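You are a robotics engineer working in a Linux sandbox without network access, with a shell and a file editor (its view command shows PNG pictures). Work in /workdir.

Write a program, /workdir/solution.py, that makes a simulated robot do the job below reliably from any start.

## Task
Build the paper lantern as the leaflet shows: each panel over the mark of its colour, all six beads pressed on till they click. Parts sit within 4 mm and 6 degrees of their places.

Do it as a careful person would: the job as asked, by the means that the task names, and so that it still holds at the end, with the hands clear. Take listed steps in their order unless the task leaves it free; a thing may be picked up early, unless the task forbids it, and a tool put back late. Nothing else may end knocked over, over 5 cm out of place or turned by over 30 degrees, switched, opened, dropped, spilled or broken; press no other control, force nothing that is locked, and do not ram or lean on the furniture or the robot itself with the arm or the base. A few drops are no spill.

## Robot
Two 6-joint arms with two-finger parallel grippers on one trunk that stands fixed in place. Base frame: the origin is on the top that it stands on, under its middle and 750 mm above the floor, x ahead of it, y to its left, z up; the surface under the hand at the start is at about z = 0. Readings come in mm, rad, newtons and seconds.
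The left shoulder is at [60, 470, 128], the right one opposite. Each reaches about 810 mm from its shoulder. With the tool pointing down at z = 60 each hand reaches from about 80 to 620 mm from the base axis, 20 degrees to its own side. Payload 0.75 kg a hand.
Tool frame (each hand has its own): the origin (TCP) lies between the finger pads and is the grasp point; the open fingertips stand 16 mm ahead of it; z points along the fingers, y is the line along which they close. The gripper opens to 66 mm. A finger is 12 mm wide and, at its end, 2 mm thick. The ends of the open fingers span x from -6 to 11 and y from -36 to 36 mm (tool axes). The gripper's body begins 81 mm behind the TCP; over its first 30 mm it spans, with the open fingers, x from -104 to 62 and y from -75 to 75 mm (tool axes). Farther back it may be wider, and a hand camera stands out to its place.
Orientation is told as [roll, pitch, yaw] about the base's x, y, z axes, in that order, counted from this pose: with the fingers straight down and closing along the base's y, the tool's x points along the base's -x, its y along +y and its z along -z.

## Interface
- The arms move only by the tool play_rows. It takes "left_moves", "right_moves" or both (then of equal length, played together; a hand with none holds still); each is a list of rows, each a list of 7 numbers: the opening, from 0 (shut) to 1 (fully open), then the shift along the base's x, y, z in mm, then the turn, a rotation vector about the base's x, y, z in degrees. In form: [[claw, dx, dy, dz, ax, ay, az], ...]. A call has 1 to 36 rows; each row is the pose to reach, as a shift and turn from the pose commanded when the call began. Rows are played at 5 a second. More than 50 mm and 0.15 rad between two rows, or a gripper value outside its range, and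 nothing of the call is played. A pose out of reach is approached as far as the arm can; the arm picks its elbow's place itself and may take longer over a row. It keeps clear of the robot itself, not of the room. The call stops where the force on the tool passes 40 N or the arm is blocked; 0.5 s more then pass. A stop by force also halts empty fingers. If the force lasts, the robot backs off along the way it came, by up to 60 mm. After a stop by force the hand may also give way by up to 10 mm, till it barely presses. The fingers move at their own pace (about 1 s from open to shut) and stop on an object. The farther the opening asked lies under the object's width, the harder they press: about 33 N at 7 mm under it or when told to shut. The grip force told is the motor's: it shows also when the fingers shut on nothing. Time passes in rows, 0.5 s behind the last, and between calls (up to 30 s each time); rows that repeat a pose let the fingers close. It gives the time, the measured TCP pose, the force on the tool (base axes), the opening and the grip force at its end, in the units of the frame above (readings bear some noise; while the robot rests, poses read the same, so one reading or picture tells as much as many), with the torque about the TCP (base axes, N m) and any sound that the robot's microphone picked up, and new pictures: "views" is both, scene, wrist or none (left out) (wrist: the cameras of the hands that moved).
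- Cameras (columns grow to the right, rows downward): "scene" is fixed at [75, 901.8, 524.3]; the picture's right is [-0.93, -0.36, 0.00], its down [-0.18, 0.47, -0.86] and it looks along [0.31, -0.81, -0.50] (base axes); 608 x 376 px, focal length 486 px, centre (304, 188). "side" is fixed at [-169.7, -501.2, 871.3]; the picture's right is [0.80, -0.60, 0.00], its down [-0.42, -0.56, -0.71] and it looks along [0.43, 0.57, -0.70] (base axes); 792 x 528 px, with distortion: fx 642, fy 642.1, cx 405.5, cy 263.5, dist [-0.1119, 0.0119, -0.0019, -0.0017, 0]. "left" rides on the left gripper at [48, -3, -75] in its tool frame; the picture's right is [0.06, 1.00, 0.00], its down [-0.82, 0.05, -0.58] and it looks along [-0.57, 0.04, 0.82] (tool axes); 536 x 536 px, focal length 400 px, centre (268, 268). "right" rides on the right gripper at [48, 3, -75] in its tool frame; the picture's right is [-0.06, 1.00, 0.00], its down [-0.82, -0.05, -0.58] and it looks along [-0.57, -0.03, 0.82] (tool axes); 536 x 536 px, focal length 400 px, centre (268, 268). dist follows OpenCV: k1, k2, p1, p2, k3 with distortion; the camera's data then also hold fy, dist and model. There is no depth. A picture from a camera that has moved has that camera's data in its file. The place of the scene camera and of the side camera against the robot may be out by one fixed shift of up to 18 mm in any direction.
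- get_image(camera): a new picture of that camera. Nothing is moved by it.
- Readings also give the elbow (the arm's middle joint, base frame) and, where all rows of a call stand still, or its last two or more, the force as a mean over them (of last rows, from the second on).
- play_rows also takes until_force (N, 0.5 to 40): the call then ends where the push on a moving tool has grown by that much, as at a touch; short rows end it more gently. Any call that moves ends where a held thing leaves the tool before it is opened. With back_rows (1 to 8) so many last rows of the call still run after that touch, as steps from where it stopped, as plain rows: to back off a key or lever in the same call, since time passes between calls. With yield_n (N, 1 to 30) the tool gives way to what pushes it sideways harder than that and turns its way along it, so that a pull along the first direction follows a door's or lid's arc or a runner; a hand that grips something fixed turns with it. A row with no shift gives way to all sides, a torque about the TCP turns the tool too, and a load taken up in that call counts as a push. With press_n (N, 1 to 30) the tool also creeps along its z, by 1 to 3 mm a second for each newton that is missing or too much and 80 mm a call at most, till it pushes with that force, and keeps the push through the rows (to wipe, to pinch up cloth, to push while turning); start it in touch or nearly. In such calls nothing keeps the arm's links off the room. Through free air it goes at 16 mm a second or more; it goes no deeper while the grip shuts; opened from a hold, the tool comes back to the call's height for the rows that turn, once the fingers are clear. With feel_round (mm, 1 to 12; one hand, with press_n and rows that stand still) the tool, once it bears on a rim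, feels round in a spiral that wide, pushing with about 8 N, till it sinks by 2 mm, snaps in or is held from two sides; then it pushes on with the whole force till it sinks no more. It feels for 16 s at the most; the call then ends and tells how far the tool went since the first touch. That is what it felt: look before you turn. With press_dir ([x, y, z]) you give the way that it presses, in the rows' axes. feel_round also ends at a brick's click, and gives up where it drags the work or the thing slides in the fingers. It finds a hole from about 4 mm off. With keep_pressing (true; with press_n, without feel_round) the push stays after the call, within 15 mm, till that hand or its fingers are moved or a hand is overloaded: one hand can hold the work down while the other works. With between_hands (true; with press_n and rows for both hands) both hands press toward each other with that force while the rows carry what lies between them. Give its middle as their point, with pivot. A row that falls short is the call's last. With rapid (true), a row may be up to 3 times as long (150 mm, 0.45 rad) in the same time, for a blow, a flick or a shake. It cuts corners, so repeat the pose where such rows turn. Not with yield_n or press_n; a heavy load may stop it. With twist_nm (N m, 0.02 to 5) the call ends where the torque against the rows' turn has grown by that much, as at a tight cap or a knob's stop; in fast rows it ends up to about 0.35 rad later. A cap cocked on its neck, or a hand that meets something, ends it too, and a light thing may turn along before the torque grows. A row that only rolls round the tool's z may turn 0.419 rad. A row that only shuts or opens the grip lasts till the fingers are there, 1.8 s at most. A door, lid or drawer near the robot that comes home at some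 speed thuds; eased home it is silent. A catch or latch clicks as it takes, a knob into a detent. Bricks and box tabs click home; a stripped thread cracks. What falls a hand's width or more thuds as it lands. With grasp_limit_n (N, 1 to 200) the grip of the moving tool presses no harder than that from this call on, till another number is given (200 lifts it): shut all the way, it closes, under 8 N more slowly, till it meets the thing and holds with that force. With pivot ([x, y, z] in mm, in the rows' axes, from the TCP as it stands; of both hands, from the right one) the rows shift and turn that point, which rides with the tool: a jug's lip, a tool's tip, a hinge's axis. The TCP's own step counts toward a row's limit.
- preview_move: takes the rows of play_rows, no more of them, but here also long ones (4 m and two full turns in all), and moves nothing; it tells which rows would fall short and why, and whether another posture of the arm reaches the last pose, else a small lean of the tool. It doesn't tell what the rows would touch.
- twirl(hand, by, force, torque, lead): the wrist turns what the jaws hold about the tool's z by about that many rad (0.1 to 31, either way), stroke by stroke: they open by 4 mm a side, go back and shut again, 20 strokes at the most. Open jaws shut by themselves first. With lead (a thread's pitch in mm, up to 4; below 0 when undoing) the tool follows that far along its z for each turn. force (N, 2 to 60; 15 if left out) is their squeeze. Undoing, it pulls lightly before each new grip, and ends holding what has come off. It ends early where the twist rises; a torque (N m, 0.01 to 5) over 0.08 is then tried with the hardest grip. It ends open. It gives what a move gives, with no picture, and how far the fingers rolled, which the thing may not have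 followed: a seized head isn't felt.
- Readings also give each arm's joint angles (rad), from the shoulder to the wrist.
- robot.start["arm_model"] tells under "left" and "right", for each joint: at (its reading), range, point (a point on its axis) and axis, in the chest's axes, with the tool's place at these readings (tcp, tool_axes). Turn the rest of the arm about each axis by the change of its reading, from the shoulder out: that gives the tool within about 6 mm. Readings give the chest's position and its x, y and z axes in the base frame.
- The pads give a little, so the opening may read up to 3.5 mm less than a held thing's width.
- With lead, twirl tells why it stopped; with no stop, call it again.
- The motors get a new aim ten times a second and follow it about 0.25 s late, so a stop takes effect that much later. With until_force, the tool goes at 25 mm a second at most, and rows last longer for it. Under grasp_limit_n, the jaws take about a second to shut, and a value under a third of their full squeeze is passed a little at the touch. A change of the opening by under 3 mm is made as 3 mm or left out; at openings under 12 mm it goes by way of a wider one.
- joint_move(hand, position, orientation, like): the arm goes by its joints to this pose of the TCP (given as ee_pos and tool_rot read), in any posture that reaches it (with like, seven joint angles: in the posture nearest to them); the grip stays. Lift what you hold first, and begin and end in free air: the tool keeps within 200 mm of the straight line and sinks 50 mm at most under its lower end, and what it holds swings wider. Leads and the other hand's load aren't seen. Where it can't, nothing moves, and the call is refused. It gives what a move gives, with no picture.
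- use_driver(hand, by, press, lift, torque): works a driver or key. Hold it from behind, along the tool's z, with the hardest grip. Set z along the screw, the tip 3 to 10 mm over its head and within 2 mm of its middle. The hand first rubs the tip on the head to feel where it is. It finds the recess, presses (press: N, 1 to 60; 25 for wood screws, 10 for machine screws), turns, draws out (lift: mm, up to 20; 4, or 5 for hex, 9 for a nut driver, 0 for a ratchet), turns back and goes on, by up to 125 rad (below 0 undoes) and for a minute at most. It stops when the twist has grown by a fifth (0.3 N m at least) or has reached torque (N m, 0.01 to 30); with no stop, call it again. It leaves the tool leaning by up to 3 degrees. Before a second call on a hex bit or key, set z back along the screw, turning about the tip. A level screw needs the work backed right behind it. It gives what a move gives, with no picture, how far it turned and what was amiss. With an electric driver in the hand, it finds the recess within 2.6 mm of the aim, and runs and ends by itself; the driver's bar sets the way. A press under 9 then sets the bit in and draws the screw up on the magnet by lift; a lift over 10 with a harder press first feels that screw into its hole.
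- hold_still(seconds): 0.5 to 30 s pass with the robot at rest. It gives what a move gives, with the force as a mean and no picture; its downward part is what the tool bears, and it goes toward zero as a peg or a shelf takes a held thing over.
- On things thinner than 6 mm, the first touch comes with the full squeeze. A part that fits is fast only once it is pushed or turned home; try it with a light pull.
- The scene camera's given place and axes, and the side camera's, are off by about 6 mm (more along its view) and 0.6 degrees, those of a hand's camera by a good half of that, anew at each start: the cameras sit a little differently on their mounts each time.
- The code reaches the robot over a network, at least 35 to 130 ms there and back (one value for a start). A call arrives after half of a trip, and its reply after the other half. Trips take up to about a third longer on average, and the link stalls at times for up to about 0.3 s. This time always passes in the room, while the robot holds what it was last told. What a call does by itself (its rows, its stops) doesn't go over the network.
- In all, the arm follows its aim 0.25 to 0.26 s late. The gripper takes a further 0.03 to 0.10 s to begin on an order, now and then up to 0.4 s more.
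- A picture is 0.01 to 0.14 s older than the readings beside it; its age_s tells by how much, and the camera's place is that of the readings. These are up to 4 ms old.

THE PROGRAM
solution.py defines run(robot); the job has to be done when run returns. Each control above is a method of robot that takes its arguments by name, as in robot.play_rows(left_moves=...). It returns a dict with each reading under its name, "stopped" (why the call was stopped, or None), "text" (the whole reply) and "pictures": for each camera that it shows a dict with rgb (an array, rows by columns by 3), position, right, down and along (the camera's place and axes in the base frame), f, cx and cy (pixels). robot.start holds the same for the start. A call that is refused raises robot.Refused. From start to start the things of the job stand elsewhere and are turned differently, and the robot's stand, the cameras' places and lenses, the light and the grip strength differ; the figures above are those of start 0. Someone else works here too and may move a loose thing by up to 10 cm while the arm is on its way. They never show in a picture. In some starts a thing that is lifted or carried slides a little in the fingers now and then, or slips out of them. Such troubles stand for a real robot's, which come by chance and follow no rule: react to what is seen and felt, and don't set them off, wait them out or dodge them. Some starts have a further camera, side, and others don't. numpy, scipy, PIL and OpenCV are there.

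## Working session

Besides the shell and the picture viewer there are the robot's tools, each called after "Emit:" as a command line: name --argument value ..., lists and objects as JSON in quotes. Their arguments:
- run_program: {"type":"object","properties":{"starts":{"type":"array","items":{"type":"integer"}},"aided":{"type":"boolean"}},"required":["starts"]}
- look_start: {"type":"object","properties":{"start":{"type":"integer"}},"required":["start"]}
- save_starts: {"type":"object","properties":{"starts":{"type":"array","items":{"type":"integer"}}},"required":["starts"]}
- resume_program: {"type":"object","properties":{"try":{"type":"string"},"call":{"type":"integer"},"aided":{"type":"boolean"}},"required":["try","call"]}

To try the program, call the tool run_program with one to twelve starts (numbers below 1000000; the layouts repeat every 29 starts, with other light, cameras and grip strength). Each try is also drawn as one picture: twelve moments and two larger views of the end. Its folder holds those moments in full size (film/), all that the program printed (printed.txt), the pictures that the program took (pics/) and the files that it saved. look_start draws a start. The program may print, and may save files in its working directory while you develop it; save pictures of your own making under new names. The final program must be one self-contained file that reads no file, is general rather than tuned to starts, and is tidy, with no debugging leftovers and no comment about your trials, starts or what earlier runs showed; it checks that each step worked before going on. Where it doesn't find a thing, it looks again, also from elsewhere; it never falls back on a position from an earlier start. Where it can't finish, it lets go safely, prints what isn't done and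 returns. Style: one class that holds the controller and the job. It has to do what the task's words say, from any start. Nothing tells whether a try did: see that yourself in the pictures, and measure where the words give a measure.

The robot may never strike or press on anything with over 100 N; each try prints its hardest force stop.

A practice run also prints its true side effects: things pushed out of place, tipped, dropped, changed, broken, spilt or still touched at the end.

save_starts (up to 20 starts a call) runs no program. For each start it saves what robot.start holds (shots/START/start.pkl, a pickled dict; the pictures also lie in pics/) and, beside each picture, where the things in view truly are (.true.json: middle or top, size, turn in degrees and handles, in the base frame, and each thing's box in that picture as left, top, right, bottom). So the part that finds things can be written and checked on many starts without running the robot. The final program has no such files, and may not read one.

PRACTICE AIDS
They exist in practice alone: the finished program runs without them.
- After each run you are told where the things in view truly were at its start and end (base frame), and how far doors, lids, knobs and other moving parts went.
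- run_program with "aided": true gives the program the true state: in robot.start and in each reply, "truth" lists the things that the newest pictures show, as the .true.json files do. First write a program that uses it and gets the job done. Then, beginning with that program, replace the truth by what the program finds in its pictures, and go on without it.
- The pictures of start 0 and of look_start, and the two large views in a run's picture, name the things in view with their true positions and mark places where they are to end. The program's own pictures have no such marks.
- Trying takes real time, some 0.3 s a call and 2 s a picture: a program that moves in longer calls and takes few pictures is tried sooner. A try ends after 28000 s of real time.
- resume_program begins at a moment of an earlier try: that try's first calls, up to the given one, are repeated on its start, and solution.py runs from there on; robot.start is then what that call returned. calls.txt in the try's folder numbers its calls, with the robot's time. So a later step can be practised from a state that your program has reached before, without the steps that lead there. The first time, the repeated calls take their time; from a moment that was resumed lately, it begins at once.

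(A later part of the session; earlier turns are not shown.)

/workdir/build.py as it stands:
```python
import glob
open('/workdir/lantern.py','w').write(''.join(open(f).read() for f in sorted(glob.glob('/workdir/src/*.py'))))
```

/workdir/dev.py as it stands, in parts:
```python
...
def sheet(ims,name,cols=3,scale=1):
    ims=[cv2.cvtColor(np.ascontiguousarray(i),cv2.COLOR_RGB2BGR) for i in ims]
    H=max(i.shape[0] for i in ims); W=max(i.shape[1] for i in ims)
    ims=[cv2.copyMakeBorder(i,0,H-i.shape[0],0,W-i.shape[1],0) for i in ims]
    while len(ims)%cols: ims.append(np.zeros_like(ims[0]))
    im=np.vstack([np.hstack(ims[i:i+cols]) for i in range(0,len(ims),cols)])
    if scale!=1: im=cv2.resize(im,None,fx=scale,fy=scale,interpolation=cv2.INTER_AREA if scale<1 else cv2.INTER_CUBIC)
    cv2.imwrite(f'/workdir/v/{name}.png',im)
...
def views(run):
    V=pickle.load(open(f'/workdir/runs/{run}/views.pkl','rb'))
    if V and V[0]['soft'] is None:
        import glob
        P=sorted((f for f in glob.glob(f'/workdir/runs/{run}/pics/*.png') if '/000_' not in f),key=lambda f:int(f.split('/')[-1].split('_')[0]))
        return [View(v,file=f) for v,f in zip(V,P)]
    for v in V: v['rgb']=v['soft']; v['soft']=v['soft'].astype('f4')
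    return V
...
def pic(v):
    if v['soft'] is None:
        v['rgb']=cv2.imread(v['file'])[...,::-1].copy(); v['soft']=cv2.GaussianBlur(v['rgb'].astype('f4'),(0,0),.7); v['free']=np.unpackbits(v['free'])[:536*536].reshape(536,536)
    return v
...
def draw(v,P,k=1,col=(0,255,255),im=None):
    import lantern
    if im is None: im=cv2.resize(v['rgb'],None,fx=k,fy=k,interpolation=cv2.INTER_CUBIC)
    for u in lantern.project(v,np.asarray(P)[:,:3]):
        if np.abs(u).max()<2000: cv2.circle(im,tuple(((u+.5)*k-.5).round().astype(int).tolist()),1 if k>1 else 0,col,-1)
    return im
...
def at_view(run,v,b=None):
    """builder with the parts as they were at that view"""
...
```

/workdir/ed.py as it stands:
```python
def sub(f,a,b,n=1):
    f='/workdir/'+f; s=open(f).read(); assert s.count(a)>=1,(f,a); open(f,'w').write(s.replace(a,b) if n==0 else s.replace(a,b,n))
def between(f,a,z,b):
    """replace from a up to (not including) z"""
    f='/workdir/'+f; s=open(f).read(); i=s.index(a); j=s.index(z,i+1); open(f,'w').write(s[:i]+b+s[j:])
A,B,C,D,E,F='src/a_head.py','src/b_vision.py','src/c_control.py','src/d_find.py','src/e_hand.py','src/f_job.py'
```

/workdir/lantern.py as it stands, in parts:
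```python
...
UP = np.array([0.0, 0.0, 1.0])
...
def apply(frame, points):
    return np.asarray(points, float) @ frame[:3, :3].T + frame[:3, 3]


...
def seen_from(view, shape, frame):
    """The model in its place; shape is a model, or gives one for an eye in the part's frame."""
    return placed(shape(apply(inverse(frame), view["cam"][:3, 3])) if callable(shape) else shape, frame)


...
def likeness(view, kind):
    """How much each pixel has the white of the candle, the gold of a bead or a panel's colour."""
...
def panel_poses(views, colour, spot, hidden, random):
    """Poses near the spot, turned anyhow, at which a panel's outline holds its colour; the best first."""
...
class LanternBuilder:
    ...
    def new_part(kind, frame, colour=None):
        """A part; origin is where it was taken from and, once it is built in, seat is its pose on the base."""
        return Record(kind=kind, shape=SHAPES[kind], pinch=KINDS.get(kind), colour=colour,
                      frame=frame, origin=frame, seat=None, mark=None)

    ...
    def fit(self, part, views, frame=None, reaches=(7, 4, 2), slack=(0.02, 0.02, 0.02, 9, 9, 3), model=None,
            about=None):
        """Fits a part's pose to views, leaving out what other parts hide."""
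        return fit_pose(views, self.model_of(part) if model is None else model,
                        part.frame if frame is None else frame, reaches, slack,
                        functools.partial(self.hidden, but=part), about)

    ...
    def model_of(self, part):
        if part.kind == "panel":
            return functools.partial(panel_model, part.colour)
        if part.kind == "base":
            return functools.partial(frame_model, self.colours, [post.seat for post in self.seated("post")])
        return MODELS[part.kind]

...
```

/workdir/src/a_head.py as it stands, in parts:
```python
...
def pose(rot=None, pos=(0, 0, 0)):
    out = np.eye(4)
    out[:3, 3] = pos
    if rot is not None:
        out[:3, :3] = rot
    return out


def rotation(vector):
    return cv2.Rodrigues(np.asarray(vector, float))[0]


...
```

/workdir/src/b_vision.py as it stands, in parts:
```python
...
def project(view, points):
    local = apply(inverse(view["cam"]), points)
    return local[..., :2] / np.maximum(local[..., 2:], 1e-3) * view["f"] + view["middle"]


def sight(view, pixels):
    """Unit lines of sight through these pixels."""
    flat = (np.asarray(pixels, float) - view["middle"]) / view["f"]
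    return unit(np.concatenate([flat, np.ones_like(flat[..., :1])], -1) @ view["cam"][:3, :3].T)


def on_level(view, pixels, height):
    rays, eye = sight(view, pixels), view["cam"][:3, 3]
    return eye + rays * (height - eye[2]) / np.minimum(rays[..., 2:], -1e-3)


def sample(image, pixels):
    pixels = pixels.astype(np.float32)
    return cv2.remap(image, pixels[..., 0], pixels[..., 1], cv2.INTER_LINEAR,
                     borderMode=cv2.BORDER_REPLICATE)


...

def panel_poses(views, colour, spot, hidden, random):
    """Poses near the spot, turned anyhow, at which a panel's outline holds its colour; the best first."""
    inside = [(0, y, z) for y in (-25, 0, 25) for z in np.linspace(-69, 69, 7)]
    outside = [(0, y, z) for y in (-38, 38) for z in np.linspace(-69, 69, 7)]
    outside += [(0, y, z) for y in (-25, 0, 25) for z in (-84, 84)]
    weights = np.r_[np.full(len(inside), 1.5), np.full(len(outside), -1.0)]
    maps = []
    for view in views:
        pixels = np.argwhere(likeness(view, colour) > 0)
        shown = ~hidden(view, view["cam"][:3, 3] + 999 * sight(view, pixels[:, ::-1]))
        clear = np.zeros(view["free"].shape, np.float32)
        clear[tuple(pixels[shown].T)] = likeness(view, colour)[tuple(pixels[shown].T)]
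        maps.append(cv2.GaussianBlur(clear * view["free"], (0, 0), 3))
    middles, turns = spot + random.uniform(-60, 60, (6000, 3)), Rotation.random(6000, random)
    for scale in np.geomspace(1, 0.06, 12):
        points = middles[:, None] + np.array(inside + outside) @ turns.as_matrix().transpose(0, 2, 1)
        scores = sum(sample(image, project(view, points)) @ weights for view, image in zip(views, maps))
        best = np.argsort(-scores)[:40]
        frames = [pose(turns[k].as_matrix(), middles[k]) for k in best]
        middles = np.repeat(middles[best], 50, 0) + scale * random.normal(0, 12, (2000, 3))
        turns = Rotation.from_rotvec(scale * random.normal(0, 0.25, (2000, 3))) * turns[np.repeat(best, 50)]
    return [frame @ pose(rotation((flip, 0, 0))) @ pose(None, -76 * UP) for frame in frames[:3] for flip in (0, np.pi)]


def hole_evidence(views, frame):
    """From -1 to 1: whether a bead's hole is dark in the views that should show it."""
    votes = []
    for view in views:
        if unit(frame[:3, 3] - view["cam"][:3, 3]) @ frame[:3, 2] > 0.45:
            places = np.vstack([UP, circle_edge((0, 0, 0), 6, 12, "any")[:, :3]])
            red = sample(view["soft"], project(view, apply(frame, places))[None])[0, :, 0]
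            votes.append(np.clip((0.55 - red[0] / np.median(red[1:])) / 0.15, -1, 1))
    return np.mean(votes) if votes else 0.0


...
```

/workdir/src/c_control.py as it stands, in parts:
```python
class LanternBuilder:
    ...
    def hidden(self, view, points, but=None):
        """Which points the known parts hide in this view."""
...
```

```bash
cd /workdir && cat src/f_job.py src/z_tail.py; cat t33.py; cat devrun.py; cat dev.py
```

```text
    # ------------------------------------------------------------ the steps

    def on_base(self, seats):
        return [self.base.frame @ seat for seat in seats]

    def vacant(self, kind, places):
        """Of these places on the base, the one without such a part that is farthest from the left shoulder."""
        taken = [part.seat[:2, 3] for part in self.seated(kind)]
        places = [place for place in places if all(np.linalg.norm(place[:2] - spot) > 25 for spot in taken)]
        return max(places, key=lambda place: np.linalg.norm(apply(self.base.frame, place) - self.shoulder(self.left)))

    def find(self, kind, survey, colour=None):
        """The loose part of a kind that is nearest to the base, or another after a failure; looks if none is known."""
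        for look in (False, True):
            if look:
                survey()
            parts = [part for part in self.loose(kind) if part.colour == colour]
            if parts:
                return sorted(parts, key=lambda part: apart(part.frame, self.base.frame))[self.failures // 2 % len(parts)]
        raise RuntimeError(f"no {kind} found")

    def set_post(self):
        arm = self.left
        hole = self.vacant("post", [POST_CIRCLE * level(k * np.pi / 3) + HOLE_FLOOR * UP for k in range(6)])
        seats = [yawed(turn, hole) for turn in ALL_ROUND]
        if not arm.held:
            post = self.find("post", self.survey_posts)
            holds = [(lean / 2, all_round(tool_pose(136 * UP, 0, np.radians(lean)))) for lean in (0, 10, 20)]
            self.take(arm, post, self.plan(arm, post, holds, self.on_base(seats))[1], 60, 45)
        self.leave(arm, self.put(arm, seats))

    def set_candle(self):
        arm = self.left
        seats = [yawed(turn, BASE_TOP * UP) for turn in np.radians(np.arange(0, 360, 5))]
        if not arm.held:
            holds = [(cost, all_round(tool_pose(46 * UP, 0, np.radians(lean))))
                     for cost, lean in ((0, 22), (1, 30), (2, -15))]
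            self.take_upright(self.find("candle", self.survey_board), holds, self.on_base(seats), 60)
        self.leave(arm, self.put(arm, seats))

    def set_roof(self):
        seats = [yawed(k * np.pi / 3, (HOLE_FLOOR + POST_SHOULDER) * UP) for k in range(6)]
        if not self.left.held and not self.right.held:
            self.park(self.left)
            self.survey_roof()
            self.survey_panels()
            holds = [(lean / 4, all_round(tool_pose(37 * UP, 0, np.radians(lean)))) for lean in range(0, 70, 10)]
            plans = [(*self.plan(arm, self.roof, holds, self.on_base(seats)), arm) for arm in self.arms]
            _, grasp, arm = max(plans, key=lambda plan: plan[0])
            self.take(arm, self.roof, grasp, 70, 40)
        arm = self.left if self.left.held else self.right
        self.leave(arm, self.put(arm, seats, (350, -20, 55), (350, 25, 55)))
        self.park(self.right)
        views = self.see(self.left, self.roof.frame[:3, 3], (230, -40, 25), (230, 40, 25))
        fit = self.fit(self.roof, views, None, (7, 4, 2), (0.05, 0.05, 0.02, 3, 3, 9))
        self.roof.seat, self.roof.frame = inverse(self.base.frame) @ fit.frame, fit.frame

    def set_bead(self):
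        arm = self.left
        pin = self.vacant("bead", [apply(self.roof.seat, POST_CIRCLE * level(k * np.pi / 3) + ROOF_THICK * UP)
                                   for k in range(6)])
        seats = [yawed(turn, pin) for turn in ALL_ROUND]
        if not arm.held:
            holds = [(abs(lean) / 4, all_round(backed(tool_pose(5 * UP, 0, np.radians(lean)), 16)))
                     for lean in (0, 10, 20, -10, -20)]
            self.take_upright(self.find("bead", self.survey_board), holds, self.on_base(seats), 45)
        wanted = self.clicks + 1
        seat, bead = self.put(arm, seats), arm.held
        self.press_home(arm, (14, 20, 26, 32), wanted)
        self.leave(arm, seat)
        for _ in range(3):
            if self.clicks < wanted:
                self.thumb(bead)

    def press_home(self, arm, forces, wanted):
        """Presses harder and harder till so many beads have clicked."""
        for force in forces:
            if self.clicks < wanted:
                self.push(arm, force)

    def thumb(self, bead):
        """Presses on top of a bead with the shut fingertips."""
        arm, wanted = self.left, self.clicks + 1
        holds = [(lean / 4, all_round(backed(tool_pose(19 * UP, 0, np.radians(lean)), 16))) for lean in (0, 10, 20)]
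        touch = self.plan(arm, bead, holds, None)[1]
        if touch is None:
            raise RuntimeError("no room to press the bead")
        arm.claw = KINDS["bead"].spread / OPENING
        self.go(arm, raised(bead.frame @ touch, 40))
        tool = self.locate(bead, [self.look(arm)], (0.01, 0.01, 0.01, 4, 4, 1)).frame @ touch
        self.grip(arm, 0)
        self.settle(arm, raised(tool, 6), -UP, 16 * UP)
        self.slide(arm, raised(tool, -1), step=3.0, touching=True)
        self.press_home(arm, (20, 30, 38, 46), wanted)
        self.slide(arm, raised(tool, 40))
        self.grip(arm, KINDS["bead"].spread)

    def press_beads(self):
        """Presses on one bead after the other till all have clicked."""
        for bead in self.seated("bead"):
            if self.clicks < 6:
                self.thumb(bead)
        if self.clicks < 6:
            raise RuntimeError("a bead does not click")

    def set_panel(self):
        colour = ("red", "yellow", "green")[len(self.seated("panel")) // 2]
        place = self.vacant("panel", [SLOT_APOTHEM * level(side_angle(side)) for side in range(6)
                                      if self.colours[side] == colour])
        if not self.left.held and not self.right.held:
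            self.park(self.left)
            self.take_panel(colour)
        if self.left.held and (self.left.pinch is not KINDS["panel"] or self.left.hold[2, 2] > -0.85):
            self.hand_over(self.left, EDGE, [grasp for _, grasps in self.edge_holds() for grasp in grasps])
        if self.right.held:
            self.hand_over(self.right, KINDS["panel"], [self.tab_grasp(offset, 15, 0.0, 4) for offset in (12, 4)])
        self.insert_panel(np.arctan2(place[1], place[0]))

    # ------------------------------------------------------------ panels

    @staticmethod
    def tab_grasp(offset, lean, roll, depth):
        """A hand on a panel's tab, this far along it and leaning out over the nearer end."""
        return backed(tool_pose((0, offset, 143), -np.sign(offset) * np.pi / 2, np.radians(lean), roll), 16 - depth)

    @staticmethod
    def edge_holds():
        """Costs and grasps on a long edge of a panel."""
        return [(16 + abs(lean - 90) / 10 + abs(height - 70) / 10,
                 [backed(tool_pose((0, -12, height), np.pi / 2, np.radians(lean), roll), 16) for roll in (np.pi, 0)])
                for height in (70, 45, 95) for lean in (90, 110, 70, 130, 50)]

    def take_panel(self, colour):
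        """Takes a panel of this colour: by a corner of its tab or, if it has fallen, by an edge or the tab's ends."""
        self.find("panel", self.survey_panels, colour)
        corner = [(abs(lean - 50), [self.tab_grasp(-21, lean, np.pi, 11)]) for lean in (50, 58, 44)]
        ends = [(24 - depth + abs(lean - 90) / 10,
                 [backed(tool_pose(150 * UP, 0, np.radians(lean), roll), 16 - depth) for roll in (0, np.pi)])
                for depth in (8, 4, 0) for lean in range(45, 136, 15)]
        plans = []
        for panel, turn, arm, (pinch, holds) in itertools.product(
                [panel for panel in self.loose("panel") if panel.colour == colour], (0, np.pi), self.arms[::-1],
                ((KINDS["panel"], corner), (EDGE, self.edge_holds()), (TAB_ENDS, ends))):
            if pinch is KINDS["panel"] or tilt_of(panel.frame) > 12:
                frame, panel.frame, panel.pinch = panel.frame, panel.frame @ yawed(turn), pinch
                score, grasp = self.plan(arm, panel, holds, None)
                plans.append((score - 5 * (arm is self.left), grasp, arm, panel, panel.frame, pinch))
                panel.frame = frame
        _, grasp, arm, panel, panel.frame, panel.pinch = max(plans, key=lambda plan: plan[0])
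        self.take(arm, panel, grasp, 50, 45)

    def meeting_pose(self, giver, grasp):
        """The panel's pose at which both hands have most room, the other one with this grasp; or None."""
        taker, other, best, best_score = self.other(giver), inverse(giver.hold), None, 10.0
        across = unit(grasp[:3, 2] - other[:3, 2]) * np.sign(self.shoulder(giver)[1])
        up = -unit(grasp[:3, 2] + other[:3, 2])
        between = pose([np.cross(across, up), across, up]) @ pose(None, -(grasp[:3, 3] + other[:3, 3]) / 2)
        for x, y, z, turn, roll in itertools.product((150, 200, 250), (-110, -60, -10, 40), (300, 340),
                                                     (-0.4, -0.2, 0, 0.2, 0.4), (0.3, 0, -0.3)):
            frame = yawed(turn, (x, y, z)) @ pose(rotation((roll, 0, 0))) @ between
            postures = [self.posture(giver, frame @ other, spare=2.0), self.posture(taker, frame @ grasp, spare=2.0)]
            if all(q is not None for q in postures):
                room = min(self.clearances(giver, postures[0]).min(),
                           self.room(taker, self.balls(taker, postures[1])).min(), 35)
                score = room + 10 * min(q[2] for q in postures) - 5 * sum(abs(q[3]) for q in postures)
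                if score > best_score:
                    best, best_score = frame, score
        return best

    def hand_over(self, giver, pinch, grasps):
        """Passes the panel to the other hand, which takes it with the first of these grasps that has room."""
        taker, panel = self.other(giver), giver.held
        self.park(taker)
        for grasp, turn in itertools.product(grasps, (0, np.pi)):
            theirs = placed_balls(hand_balls(round(giver.pinch.spread)), inverse(giver.hold @ yawed(turn)))
            ours = np.vstack([placed_balls(hand_balls(round(pinch.spread)), backed(grasp, back)) for back in (0, 25, 55)])
            if (cdist(ours[:, :3], theirs[:, :3]) - ours[:, 3:] - theirs[:, 3]).min() > 3:
                giver.hold = giver.hold @ yawed(turn)
                frame = self.meeting_pose(giver, grasp)
                if frame is not None:
                    break
                giver.hold = giver.hold @ yawed(turn)
        else:
            raise RuntimeError("no room to pass the panel over")
        self.go(giver, frame @ inverse(giver.hold))
        taker.claw, panel.pinch = pinch.spread / OPENING, pinch
        self.go(taker, backed(panel.frame @ grasp, 55))
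        fit = self.locate(panel, [self.look(taker)], (0.03, 0.05, 0.03, 4, 4, 4), backed(self.tool(giver), -12))
        if fit.share < 0.3:
            raise RuntimeError(f"the {taker.name} camera does not see the panel")
        giver.hold, panel.frame = inverse(self.tool(giver)) @ fit.frame, fit.frame
        self.close_on(taker, panel, fit.frame @ grasp)
        self.release(giver, -60 * self.tool(giver)[:3, 2])
        self.grip(giver, OPENING)

    def way_in(self, angle, flip, lean):
        """A panel's poses from over a slot to its seat: a corner first, and leaning out of its plane at first."""
        slot = (self.roof.frame @ yawed(angle - np.round(yaw_of(self.roof.seat) * 3 / np.pi) * np.pi / 3)
                @ yawed(flip, (SLOT_APOTHEM, 0, ROOF_THICK)))
        return [slot @ pose(rotation((0, np.radians(lean) * max(1 - depth / 90, 0), 0)))
                @ pose(rotation((-np.radians(tip), 0, 0)), (0, along, -depth))
                for depth, along, tip in ((-42, -2.5, 6), (-18, -2.5, 6), (-9, -2.5, 6), (0, -2.5, 6), (0, 1.5, 6),
                                          (7, 1, 5), (16, 0, 2), (40, 0, 0), (65, 0, 0), (90, 0, 0), (120, 0, 0),
                                          (137, 0, 0))]

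    def glide(self, arm, frames, step):
        """Takes what is held through these poses, in touch with things; False if it stays behind."""
        path = [arm.q]
        for frame in frames:
            path += self.line(arm, frame @ inverse(arm.hold), path[-1], step) or path[-1:]
        return self.follow(arm, path[1:], touching=True) and arm.held.frame[2, 3] - frames[-1][2, 3] < 4.5

    def insert_panel(self, angle):
        """Slides the panel down through the roof's slot at this angle into the base's."""
        arm, panel = self.left, self.left.held
        scores = {(flip, lean): self.fitness(arm, [frame @ inverse(arm.hold) for frame in way[:1] + way[6:-1]],
                                             panel)[0] - abs(lean) / 3
                  for flip in (0, np.pi) for lean in range(-16, 17, 4) for way in [self.way_in(angle, flip, lean)]}
        manner = max(scores, key=scores.get)
        self.go(arm, self.way_in(angle, *manner)[0] @ inverse(arm.hold))
        for _ in range(3):
            self.slide(arm, self.way_in(angle, *manner)[1] @ inverse(arm.hold))
            self.aim(arm, (300, 35, 62), (300, -20, 62))
            way = self.way_in(angle, *manner)
            self.settle(arm, way[2] @ inverse(arm.hold), -way[2][:3, 2], arm.hold[:3, 3], within=0.8)
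            if self.glide(arm, way[3:7], 2.5):
                break
        else:
            self.slide(arm, way[0] @ inverse(arm.hold))
            raise RuntimeError("the panel does not enter the roof")
        self.glide(arm, way[7:-1], 10.0)
        pivot = way[-1] @ pose(None, 137 * UP)
        for along, across in ((0, 0), (2, 0), (-2, 0), (0, 2.5), (0, -2.5), (4, 0), (-4, 0), (2, 2.5), (-2, -2.5)):
            swing = pivot @ pose(rotation((along / 128, -across / 128, 0))) @ inverse(pivot)
            if self.glide(arm, [swing @ way[-2], swing @ way[-1]], 5.0):
                return self.leave(arm, inverse(self.base.frame) @ way[-1])
            self.glide(arm, [swing @ way[-2]], 5.0)
        self.glide(arm, way[-3::-1], 10.0)
        raise RuntimeError("the panel does not enter the base")

    # ------------------------------------------------------------ the job

    def missing(self):
        """The steps of the leaflet that are not done yet, in their order."""
        steps = (("post", 6, self.set_post), ("candle", 1, self.set_candle), ("roof", 1, self.set_roof),
                 ("bead", 6, self.set_bead), ("panel", 6, self.set_panel))
        return ([(kind, step) for kind, count, step in steps if len(self.seated(kind)) < count]
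                + [("click", self.press_beads)] * (self.clicks < 6))

    def recover(self, kind):
        """After a failed step: raises the hands, and doubts where the parts of that kind and the base are."""
        for arm in self.arms:
            self.send(arm, [arm.command])
            room = self.clearances(arm, arm.q)
            path = self.line(arm, raised(self.tool(arm), 60)) or self.line(arm, raised(self.tool(arm), 30))
            if room.min() < 50 and path and self.clearances(arm, path[-1])[0] > min(room[0], 10):
                self.follow(arm, path)
        if not self.left.held and not self.right.held:
            self.forget([part for part in self.loose(kind) if part is not self.roof])
        if self.calibrated and (self.doubted or self.failures == 3):
            self.find_lantern()

    def finish(self):
        """Sets down what a hand still holds, clears the hands and tells what is not done."""
        for arm in self.arms:
            try:
                if arm.held:
                    spare = self.spare_seats(arm.held, False) if self.board else []
                    self.set_down(arm, [arm.held.origin] + spare)
                self.park(arm)
            except (RuntimeError, self.robot.Refused) as trouble:
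                self.report(trouble)
        undone = [f"the {kind}" + "s" * (kind not in ("candle", "roof")) for kind, _ in self.missing()]
        print("Not done: " + ", ".join(undone) if undone else "The lantern is built.")

    def build(self):
        while self.missing() and self.failures < 8:
            kind, step = self.missing()[0]
            try:
                if self.failures:
                    self.recover(kind)
                if not self.calibrated:
                    self.start_up()
                    self.survey_base()
                step()
                self.failures = 0
            except (RuntimeError, self.robot.Refused) as trouble:
                self.failures += 1
                self.report(trouble)
        self.finish()

    def report(self, trouble):
        print("Trouble:", trouble)


def run(robot):
    LanternBuilder(robot).build()
from dev import *
from lantern import *
import time
ims=[]
for run,idx,spot in (('044_start119',(168,171,173),(413,27,25)),('044_start123',(181,183,185),(390,-170,25)),('044_start126',(138,140,142),(360,30,25))):
    V=views(run); vs=[pic(V[i]) for i in idx]; b=at_view(run,pic(V[idx[-1]+6])); b.random=np.random.default_rng(0)
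    b.parts=[p for p in b.parts if p.kind!='rack']
    for v in vs[:2]: print('spots',[(round(s,2),p.round()) for s,p in spots([v],'green',np.array((400,0,25)),(190,290),30,b.hidden)[:3]])
    b.see=lambda *a:vs
    t=time.time(); r=b.identify_panel(b.right,'green',np.array(spot,float)); F=b.parts[-1].frame
    f=b.fit(b.parts[-1],vs); print(r,apply(F,76*UP),F[:3,2],F[:3,0],f.share,f.good,time.time()-t)
    for v in vs: ims.append(draw(v,seen_from(v,b.model_of(b.parts[-1]),F),col=(255,0,255)))
sheet(ims,'a',3,.6)
"""dev wrapper: logging + checkpoints"""
import sys, pickle, numpy as np, time, traceback, shutil
import lantern
from lantern import *
np.set_printoptions(suppress=True,linewidth=170,precision=2)
def repinch(p): return next((q for q in [*KINDS.values(),EDGE,TAB_ENDS] if p is not None and q.width==p.width and q.spread==p.spread),p)
class Spy:
    def __init__(s,r): s._r=r; s.start=r.start; s.Refused=r.Refused; s.calls=0; s.truth=r.start.get('truth'); s.events=[]
    def __getattr__(s,n):
        f=getattr(s._r,n)
        def g(**k):
            s.calls+=1; o=f(**k)
            if o.get('truth'): s.truth=o['truth']
            extra=[l for l in o['text'].split('\n') if not l.startswith(('left_','right_','time','chest','taken','pictures')) and 'joints allow' not in l]
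            extra=[l for l in extra if not l.startswith('stops so far')]
            if n=='preview_move' and 'fall short' in o['text']: s.say('PRV',s.calls,len(list(k.values())[0]),o['text'][21:110].replace('\n',' '))
            if n!='preview_move' and (o.get('stopped') or extra): s.events.append((s.calls,o.get('stopped'),extra)); s.say('EVT',s.calls,o.get('time'),o.get('stopped'),extra)
            return o
        return g
    def say(s,*a):
        with open('dbg.txt','a') as f: print(*a,file=f)
class Dev(LanternBuilder):
    def __init__(s,robot,state=None):
        shutil.copy('/workdir/lantern.py','lantern_used.py')
        r=Spy(robot); s.views=[]
        if state is None and robot.start['time']>0:
            import glob,os
            for f in sorted(glob.glob('/workdir/runs/*/*.pkl'),reverse=True):
                if os.path.basename(f) in('views.pkl','log.pkl') or f<'/workdir/runs/014': continue
                d=pickle.load(open(f,'rb'))['reply']
                if abs(d['time']-robot.start['time'])<1.2 and np.allclose(d['left_ee_pos'],robot.start['left_ee_pos'],atol=2.5) and np.allclose(d['right_ee_pos'],robot.start['right_ee_pos'],atol=2.5): state=f[14:]; break
            assert state,'no checkpoint'
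        if state is None: super().__init__(r)
        else:
            s.__dict__.update(pickle.load(open('/workdir/runs/'+state,'rb'))); s.robot=r; r.calls=s.calls0; s.views=[]; s.read(robot.start)
            s.random=np.random.default_rng(0); s.clicks=s.__dict__.get('clicks',len(s.seated('bead'))); s.failures=s.__dict__.get('failures',0); s.doubted=False; s.decoys=s.__dict__.get("decoys",[]); s.colours=s.colours and tuple(s.colours)
            for p in s.parts: p.shape=SHAPES[p.kind]; p.origin=getattr(p,"origin",p.frame); p.pinch=repinch(getattr(p,"pinch",KINDS.get(p.kind)))
            for a in s.arms: a.pinch=repinch(getattr(a,"pinch",a.held and a.held.pinch))
            s.fell=s.__dict__.get("fell",np.zeros(3))
    def note(s,*a): s.robot.say(f"[{s.robot.calls} t{s.reply['time']:.0f} v{len(s.views)}]",*[np.round(x,2) if isinstance(x,(float,np.ndarray,np.floating)) else x for x in a])
    def look(s,arm):
        v=super().look(arm); w=dict(v); w['arm']=None; w['hand']=arm.name; w['soft']=None; w['free']=np.packbits(v['free']); w['truth']=s.robot.truth; w['call']=s.robot.calls; w['tool']=s.tool(arm); w['opening']=arm.opening; w['parts']=[(p.kind,p.frame) for p in s.parts]; w['held']=[(a.held.kind,s.tool(a)@a.hold) for a in s.arms if a.held]; s.views.append(w); v['n']=len(s.views)-1; return v
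    quiet=False
    def fit(s,part,views,frame=None,*a,**k):
        f=super().fit(part,views,frame,*a,**k)
        if part is not None and not s.quiet:
            g=gap(part.frame,f.frame); s.note('  fit',part.kind,len(views),'share %.2f good %.0f'%(f.share,f.good),np.degrees(g[:3]).round(1),g[3:].round(1))
        return f
    def hush(s,name,*a,**k):
        q=s.quiet; s.quiet=True
        try: return getattr(LanternBuilder,name)(s,*a,**k)
        finally: s.quiet=q
    def identify(s,part,*a,**k):
        r=s.hush('identify',part,*a,**k); s.note('identify',part.kind,r,part.frame[:3,3].round(1),'tilt %.0f'%tilt_of(part.frame)); return r
    def identify_panel(s,arm,colour,spot):
        r=s.hush('identify_panel',arm,colour,spot); s.note('identify_panel',arm.name,spot.round(),r,r and apply(s.parts[-1].frame,76*UP),r and s.parts[-1].frame[:3,2],[(t['centre'],t['yaw'],t.get('tilt')) for t in s.truth(colour)]); return r
    def sight_base(s,v): r=s.hush('sight_base',v); return r or bool(s.note('NO BASE'))
    def sight_roof(s,v,*a): r=s.hush('sight_roof',v,*a); return r or bool(s.note('NO ROOF'))
    def settle(s,arm,*a,**k):
        c=s.robot.calls; m=super().settle(arm,*a,**k); s.note('  settle %.2f in %d'%(m,s.robot.calls-c)); return m
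    def slide(s,arm,target,*a,**k):
        r=super().slide(arm,target,*a,**k)
        if k.get('touching'): s.note('  slide lag',(s.tool(arm)-target)[:3,3].round(1),s.reply[arm.name+'_ft_force'],'open',arm.opening)
        return r
    def glide(s,arm,tools,*a,**k):
        r=super().glide(arm,tools,*a,**k); s.note('  glide',r,(s.tool(arm)-tools[-1])[:3,3].round(1),s.reply[arm.name+'_ft_force'],'open',arm.opening); return r
    def push(s,arm,force,*a): super().push(arm,force,*a); s.note('  push',force,(inverse(s.roof.frame)@arm.held.frame)[:3,3].round(1) if arm.held else s.tool(arm)[:3,3],s.reply[arm.name+'_ft_force'],'open',arm.opening)
    def grip(s,arm,w,**k):
        r=super().grip(arm,w,**k); s.note('  grip',arm.name,w,'->',r,s.reply[arm.name+'_grasp_force']); return r
    def plan(s,arm,part,*a,**k):
        t=time.process_time(); r=super().plan(arm,part,*a,**k); r[1] is None and part.kind=='panel' or s.note('plan',arm.name,part.kind,part.frame[:3,3].round(),'score %.1f'%r[0],'lean',r[1] is not None and round(180-tilt_of(r[1])),'cpu %.1f'%(time.process_time()-t)); return r
    def report(s,trouble): s.note('TROUBLE',trouble,where(traceback.format_exc())); print('Trouble',s.robot.calls,trouble); s.mark('t%d'%s.robot.calls)
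    def missing(s):
        n=sum(p.seat is not None for p in s.parts)
        if n!=s.__dict__.get('done',-1): s.done=n; s.mark('s%02d'%n); pickle.dump(s.views,open('views.pkl','wb'))
        return super().missing()
    def check_hold(s,arm,views):
        old=arm.hold; super().check_hold(arm,views); d=arm.hold@inverse(old)
        s.note('  hold',arm.held.kind,np.degrees(rotvec(d)).round(1),(apply(d,(0,0,12))-(0,0,12)).round(1),'open',arm.opening)
    def locate(s,part,views,*a,**k):
        f=s.hush('locate',part,views,*a,**k); g=gap(part.frame,f.frame)
        s.note('  locate',sys._getframe(1).f_code.co_name,part.kind,len(views),'share %.2f good %.0f'%(f.share,f.good),np.degrees(g[:3]).round(1),g[3:].round(1)); return f
    def truth(s,name): return [t for t in s.robot.truth or [] if name in t['name']]
    def mark(s,name):
        s.calls0=s.robot.calls; s.note('CHECKPOINT',name)
        pickle.dump({k:v for k,v in s.__dict__.items() if k not in('robot','views')},open(name+'.pkl','wb'))
    def dump(s):
        s.mark('end'); pickle.dump(s.views,open('views.pkl','wb'))
def where(tb): return ' < '.join(reversed([l.split(' in ')[-1].strip()+':'+l.split('line ')[1].split(',')[0] for l in tb.split('\n') if l.startswith('  File') and 'devrun' not in l]))
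def main(robot,f=lambda b:b.build(),state=None):
    b=Dev(robot,state)
    try: f(b)
    except Exception: tb=traceback.format_exc(); print(tb[-120:]); b.note(' < '.join(reversed([l.split(' in ')[-1].strip()+':'+l.split('line ')[1].split(',')[0] for l in tb.split('\n') if l.startswith('  File')])),tb.split('\n')[-2])
    finally: b.dump()
import cv2, numpy as np, pickle
from scipy.spatial.transform import Rotation as Rot
R0=np.diag([-1.,1,-1])
def RR(rpy): return Rot.from_euler('xyz',rpy).as_matrix()@R0
def load(run): return pickle.load(open(f'/workdir/runs/{run}/log.pkl','rb'))
def shots(L):
    out=[]; last=None
    for n,h,o in L:
        if n in('move','start'): last=o
        else: out.append((n,h,o['pictures'][h],last))
    return out
def sheet(ims,name,cols=3,scale=1):
    ims=[cv2.cvtColor(np.ascontiguousarray(i),cv2.COLOR_RGB2BGR) for i in ims]
    H=max(i.shape[0] for i in ims); W=max(i.shape[1] for i in ims)
    ims=[cv2.copyMakeBorder(i,0,H-i.shape[0],0,W-i.shape[1],0) for i in ims]
    while len(ims)%cols: ims.append(np.zeros_like(ims[0]))
    im=np.vstack([np.hstack(ims[i:i+cols]) for i in range(0,len(ims),cols)])
    if scale!=1: im=cv2.resize(im,None,fx=scale,fy=scale,interpolation=cv2.INTER_AREA if scale<1 else cv2.INTER_CUBIC)
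    cv2.imwrite(f'/workdir/v/{name}.png',im)
import sys; sys.path.insert(0,'/workdir')
np.set_printoptions(suppress=True,linewidth=170,precision=2)
def views(run):
    V=pickle.load(open(f'/workdir/runs/{run}/views.pkl','rb'))
    if V and V[0]['soft'] is None:
        import glob
        P=sorted((f for f in glob.glob(f'/workdir/runs/{run}/pics/*.png') if '/000_' not in f),key=lambda f:int(f.split('/')[-1].split('_')[0]))
        return [View(v,file=f) for v,f in zip(V,P)]
    for v in V: v['rgb']=v['soft']; v['soft']=v['soft'].astype('f4')
    return V
def View(v,file): v['file']=file; return v
def pic(v):
    if v['soft'] is None:
        v['rgb']=cv2.imread(v['file'])[...,::-1].copy(); v['soft']=cv2.GaussianBlur(v['rgb'].astype('f4'),(0,0),.7); v['free']=np.unpackbits(v['free'])[:536*536].reshape(536,536)
    return v
def state(run,name='end'):
    import lantern
    b=object.__new__(lantern.LanternBuilder); b.__dict__.update(pickle.load(open(f'/workdir/runs/{run}/{name}.pkl','rb'))); b.note=lambda *a:print(*a); return b
def draw(v,P,k=1,col=(0,255,255),im=None):
    import lantern
    if im is None: im=cv2.resize(v['rgb'],None,fx=k,fy=k,interpolation=cv2.INTER_CUBIC)
    for u in lantern.project(v,np.asarray(P)[:,:3]):
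        if np.abs(u).max()<2000: cv2.circle(im,tuple(((u+.5)*k-.5).round().astype(int).tolist()),1 if k>1 else 0,col,-1)
    return im
def rectify(v,origin,ex,ey,xr,yr,k=8,grid=5):
    import lantern
    xs=np.arange(xr[0],xr[1],1/k); ys=np.arange(yr[1],yr[0],-1/k)
    P=np.array(origin)+xs[None,:,None]*np.array(ex)+ys[:,None,None]*np.array(ey)
    u=lantern.project(v,P).astype('f4'); im=cv2.remap(v['rgb'],u[...,0],u[...,1],cv2.INTER_CUBIC)
    if grid:
        for x in range(int(np.ceil(xr[0]/grid))*grid,int(xr[1]),grid):
            for y in range(int(np.ceil(yr[0]/grid))*grid,int(yr[1]),grid):
                cv2.circle(im,(int((x-xr[0])*k),int((yr[1]-y)*k)),1 if (x%(2*grid) or y%(2*grid)) else 2,(0,0,255),-1)
        for y in range(int(np.ceil(yr[0]/grid/2))*grid*2,int(yr[1]),grid*2): cv2.putText(im,str(y),(0,int((yr[1]-y)*k)),0,.4,(0,255,255))
        for x in range(int(np.ceil(xr[0]/grid/2))*grid*2,int(xr[1]),grid*2): cv2.putText(im,str(x),(int((x-xr[0])*k),10),0,.4,(0,255,255))
    return im
def tri(*obs):
    import lantern
    rs=[(v['cam'][:3,3],lantern.sight(v,u)) for v,u in obs]
    return np.linalg.solve(sum(np.eye(3)-np.outer(r,r) for p,r in rs),sum((np.eye(3)-np.outer(r,r))@p for p,r in rs))
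def at_view(run,v,b=None):
    """builder with the parts as they were at that view"""
    import lantern
    b=b or state(run); b.parts=[b.new_part(k,F) for k,F in v['parts']]; b.base=[p for p in b.parts if p.kind=='base'][0]
    for p in b.parts:
        if p.kind=='roof': b.roof=p
        if p.kind not in('base','foot','pole') and np.linalg.norm(p.frame[:2,3]-b.base.frame[:2,3])<90 and not any(np.allclose(F,p.frame,atol=2) for k,F in v['held']): p.seat=lantern.inverse(b.base.frame)@p.frame
        if p.kind=='panel':
            c=lantern.apply(p.frame,76*lantern.UP); T=[t for t in v['truth'] or [] if 'panel' in t['name']]
            p.colour=min(T,key=lambda t:np.linalg.norm(c-t['centre']))['name'].split()[0] if T else 'red'
    return b
```

View /workdir/v/a.png

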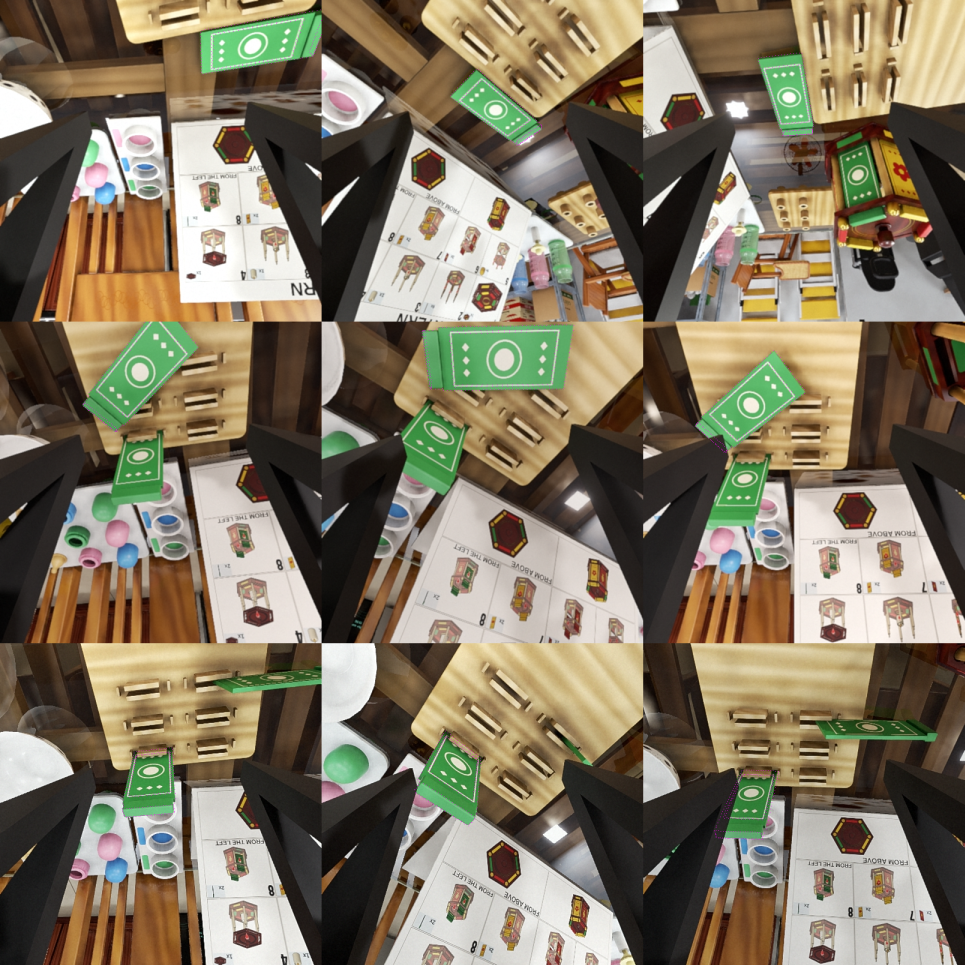

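```bash
cd /workdir && python3 build.py && nproc && (time python3 t33.py) 2>&1 | tail -20
```

```text
2
spots [(np.float64(0.51), array([400.,  65.,  25.])), (np.float64(0.49), array([410., -20.,  25.]))]
spots [(np.float64(0.56), array([405.,  60.,  25.])), (np.float64(0.54), array([415., -25.,  25.]))]
True [414.29  30.49   7.02] [-0.1   0.99 -0.01] [-0.07 -0.02 -1.  ] 0.5056769567002652 314.531067067565 1.7904210090637207
spots [(np.float64(0.58), array([ 405., -235.,   25.])), (np.float64(0.49), array([ 350., -150.,   25.]))]
spots [(np.float64(0.55), array([ 405., -230.,   25.])), (np.float64(0.53), array([ 350., -150.,   25.]))]
True [ 377.99 -194.36   35.95] [ 0.56 -0.83  0.  ] [-0.03 -0.02 -1.  ] 0.6072627112823822 380.14645726277126 1.6345489025115967
spots [(np.float64(0.54), array([ 580., -265.,   25.])), (np.float64(0.22), array([375.,  25.,  25.])), (np.float64(0.2), array([375., -20.,  25.]))]
spots [(np.float64(0.56), array([ 585., -255.,   25.]))]
False [ 465.56 -152.51   83.61] [0. 0. 1.] [ 1.    0.04 -0.  ] 0.5819077497963006 363.1104358728915 1.0086898803710938

real	0m7.110s
user	0m4.500s
sys	0m0.265s
```

```bash
cd /workdir && cat > t34.py <<'E'
from dev import *
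from lantern import *
import time
run,idx,spot=('044_start126',(138,140,142),(360,30,25))
V=views(run); vs=[pic(V[i]) for i in idx]; b=at_view(run,pic(V[idx[-1]+6])); b.random=np.random.default_rng(0)
print([ (t['name'],t['centre'],t.get('yaw'),t.get('tilt')) for t in V[142]['truth'] if 'green' in t['name']])
print([(p.kind,p.frame[:3,3].round()) for p in b.parts if p.kind in('panel','rack')])
ims=[]
P=panel_poses(vs,'green',np.array(spot,float),b.hidden,b.random)
panel=b.new_part('panel',np.eye(4),'green')
for F in P:
    f=b.fit(panel,vs,F,(8,5,3,2),(.1,.1,.1,9,9,9)); print(apply(F,76*UP),F[:3,2],F[:3,0],'->',apply(f.frame,76*UP),f.share,f.good)
for v in vs: ims.append(draw(v,seen_from(v,b.model_of(panel),P[0]),col=(255,0,255)))
for v in vs: ims.append(np.repeat((likeness(v,'green')*255).astype('u1')[...,None],3,2))
sheet(ims,'a',3,.7)
E
python3 t34.py
```

```text
[('green lantern panel', [374.0, 10.0, 42.0], 89.0, 101), ('green lantern panel', [472.0, -155.0, 84.0], -87.0, 1)]
[('panel', array([152., 173.,  22.])), ('panel', array([271., 202.,  23.])), ('panel', array([288., 133.,  23.])), ('panel', array([168., 104.,  23.])), ('panel', array([ 465., -153.,    8.])), ('rack', array([ 466., -153.,    8.]))]
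[372.4  -32.88  46.03] [-0.23 -0.08  0.97] [-0.96  0.18 -0.21] -> [372.11 -33.12  43.03] 0.1498170179860492 41.649131000121685
[372.4  -32.88  46.03] [ 0.23  0.08 -0.97] [-0.96  0.18 -0.21] -> [371.47 -31.3   43.2 ] 0.20563616759022313 34.546876155157484
[372.17 -32.57  46.52] [-0.23 -0.08  0.97] [-0.96  0.17 -0.22] -> [371.89 -33.29  43.57] 0.16113793330392817 44.6352075251881
[372.17 -32.57  46.52] [ 0.23  0.08 -0.97] [-0.96  0.17 -0.22] -> [371.19 -32.11  42.19] 0.23792717663286259 40.6855472042195
[372.4  -32.52  46.43] [-0.24 -0.07  0.97] [-0.96  0.18 -0.22] -> [372.77 -31.34  39.58] 0.1750533384749142 48.1396680806014
[372.4  -32.52  46.43] [ 0.24  0.07 -0.97] [-0.96  0.18 -0.22] -> [371.84 -31.6   40.94] 0.2310995199377059 39.74911742928541
```

View /workdir/v/a.png

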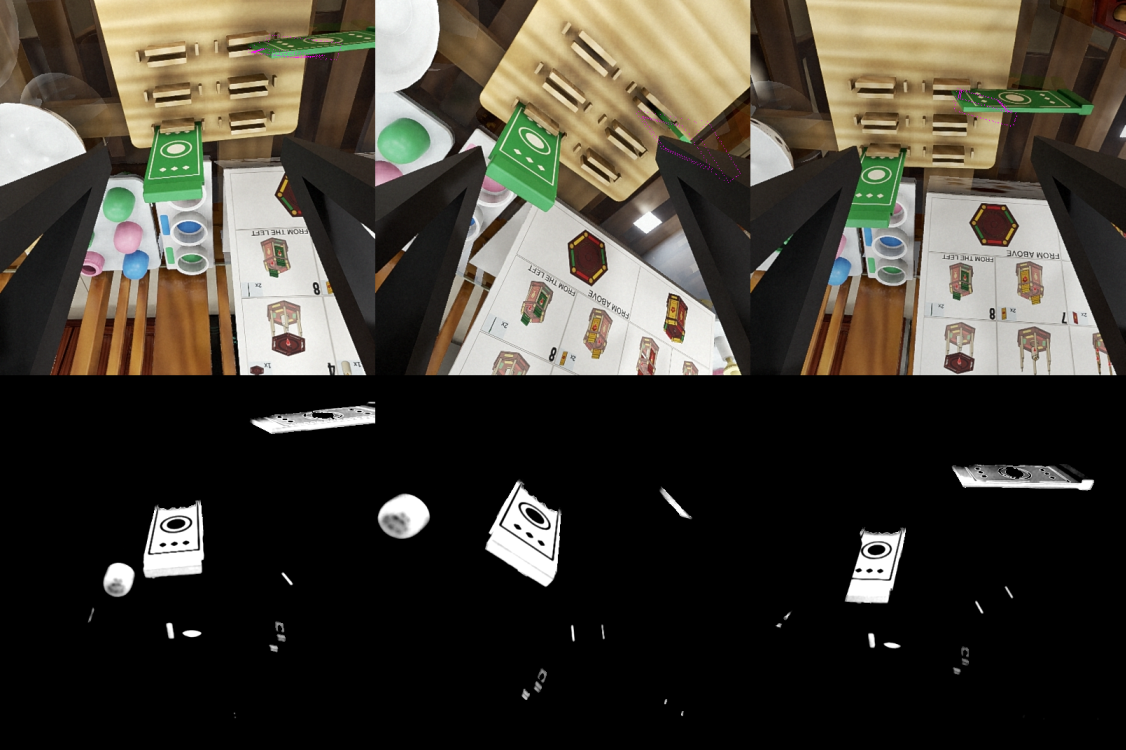

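```bash
cd /workdir && cat > e36.py <<'E'
from ed import *
between(B,'def panel_poses(','def hole_evidence(','''def panel_poses(views, colour, spot, hidden, random):
    """Poses near the spot, turned anyhow, at which a panel is all of its colour and covers all of that colour."""
    inside = np.array([(0, y, z) for y in (-25, 0, 25) for z in np.linspace(-69, 69, 7)])
    evidence = []
    for view in views:
        eye, image = view["cam"][:3, 3], cv2.dilate(likeness(view, colour), np.ones((5, 5))) * view["free"]
        pixels = np.argwhere(likeness(view, colour) * view["free"] > 0.3)[:, ::-1]
        rays = sight(view, pixels)
        rays = rays[(np.linalg.norm(np.cross(spot - eye, rays), axis=1) < 120) & ~hidden(view, on_level(view, pixels, 28))]
        if len(rays) > 40:
            evidence.append((view, eye, cv2.GaussianBlur(image, (0, 0), 2), rays[::len(rays) // 40]))
    middles, turns = spot + random.uniform(-50, 50, (6000, 3)), Rotation.random(6000, random)
    for scale in np.geomspace(1, 0.06, 12):
        axes, scores = turns.as_matrix(), np.zeros(len(middles))
        for view, eye, image, rays in evidence:
            scores += sample(image, project(view, middles[:, None] + inside @ axes.transpose(0, 2, 1))).mean(1)
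            start, rate = (eye - middles)[:, None] @ axes, rays @ axes + 1e-9
            half = np.copysign((4, 31, 76) + 12 * scale * np.ones(3), rate)
            scores += (((-half - start) / rate).max(2) < ((half - start) / rate).min(2)).mean(1)
        best = np.argsort(-scores)[:40]
        frames = [pose(axes[k], middles[k]) for k in best]
        middles = np.repeat(middles[best], 50, 0) + scale * random.normal(0, 12, (2000, 3))
        turns = Rotation.from_rotvec(scale * random.normal(0, 0.25, (2000, 3))) * turns[np.repeat(best, 50)]
    return [frame @ pose(rotation((flip, 0, 0))) @ pose(None, -76 * UP) for frame in frames[:3] for flip in (0, np.pi)]


''')
E
python3 e36.py; python3 build.py; python3 t34.py; sed -i "s/    b.parts=\[p for p in b.parts if p.kind!='rack'\]//" t33.py; python3 t33.py
```

```text
[('green lantern panel', [374.0, 10.0, 42.0], 89.0, 101), ('green lantern panel', [472.0, -155.0, 84.0], -87.0, 1)]
[('panel', array([152., 173.,  22.])), ('panel', array([271., 202.,  23.])), ('panel', array([288., 133.,  23.])), ('panel', array([168., 104.,  23.])), ('panel', array([ 465., -153.,    8.])), ('rack', array([ 466., -153.,    8.]))]
[369.88   8.11  40.3 ] [-0.07 -0.92  0.39] [ 1.   -0.06  0.02] -> [371.11  11.36  34.25] 0.27184215624879526 116.07660071823558
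[369.88   8.11  40.3 ] [ 0.07  0.92 -0.39] [ 1.   -0.06  0.02] -> [371.86   9.37  34.25] 0.2619226225927679 76.48140579708823
[370.44   8.61  38.86] [-0.06 -0.92  0.38] [ 1.   -0.06  0.02] -> [370.9   10.32  34.65] 0.26119405460734185 113.09702564497903
[370.44   8.61  38.86] [ 0.06  0.92 -0.38] [ 1.   -0.06  0.02] -> [371.95   8.28  32.02] 0.24852992694753714 73.564858376471
[370.55   8.86  38.12] [-0.06 -0.92  0.39] [ 1.   -0.05  0.03] -> [371.23  11.07  33.98] 0.25273215670490906 109.18029169652073
[370.55   8.86  38.12] [ 0.06  0.92 -0.39] [ 1.   -0.05  0.03] -> [371.11   9.05  33.74] 0.29809535071999965 87.9381284623999
spots [(np.float64(0.51), array([400.,  65.,  25.])), (np.float64(0.49), array([410., -20.,  25.]))]
spots [(np.float64(0.56), array([405.,  60.,  25.])), (np.float64(0.54), array([415., -25.,  25.]))]
True [414.37  30.62   6.84] [-0.1   0.99 -0.01] [0.07 0.02 1.  ] 0.48839906744329603 305.24941715206 1.6568470001220703
spots [(np.float64(0.58), array([ 405., -235.,   25.])), (np.float64(0.49), array([ 350., -150.,   25.]))]
spots [(np.float64(0.55), array([ 405., -230.,   25.])), (np.float64(0.53), array([ 350., -150.,   25.]))]
True [ 378.03 -194.38   35.9 ] [ 0.56 -0.83 -0.  ] [-0.04 -0.02 -1.  ] 0.603095305225458 377.53766107113665 2.1458001136779785
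spots [(np.float64(0.54), array([ 580., -265.,   25.])), (np.float64(0.22), array([375.,  25.,  25.])), (np.float64(0.2), array([375., -20.,  25.]))]
spots [(np.float64(0.56), array([ 585., -255.,   25.]))]Traceback (most recent call last):
  File "/workdir/t33.py", line 11, in <module>
    f=b.fit(b.parts[-1],vs); print(r,apply(F,76*UP),F[:3,2],F[:3,0],f.share,f.good,time.time()-t)
  File "/workdir/lantern.py", line 1096, in fit
    return fit_pose(views, self.model_of(part) if model is None else model,
                           ~~~~~~~~~~~~~^^^^^^
  File "/workdir/lantern.py", line 1127, in model_of
    return MODELS[part.kind]
           ~~~~~~^^^^^^^^^^^
KeyError: 'rack'
```

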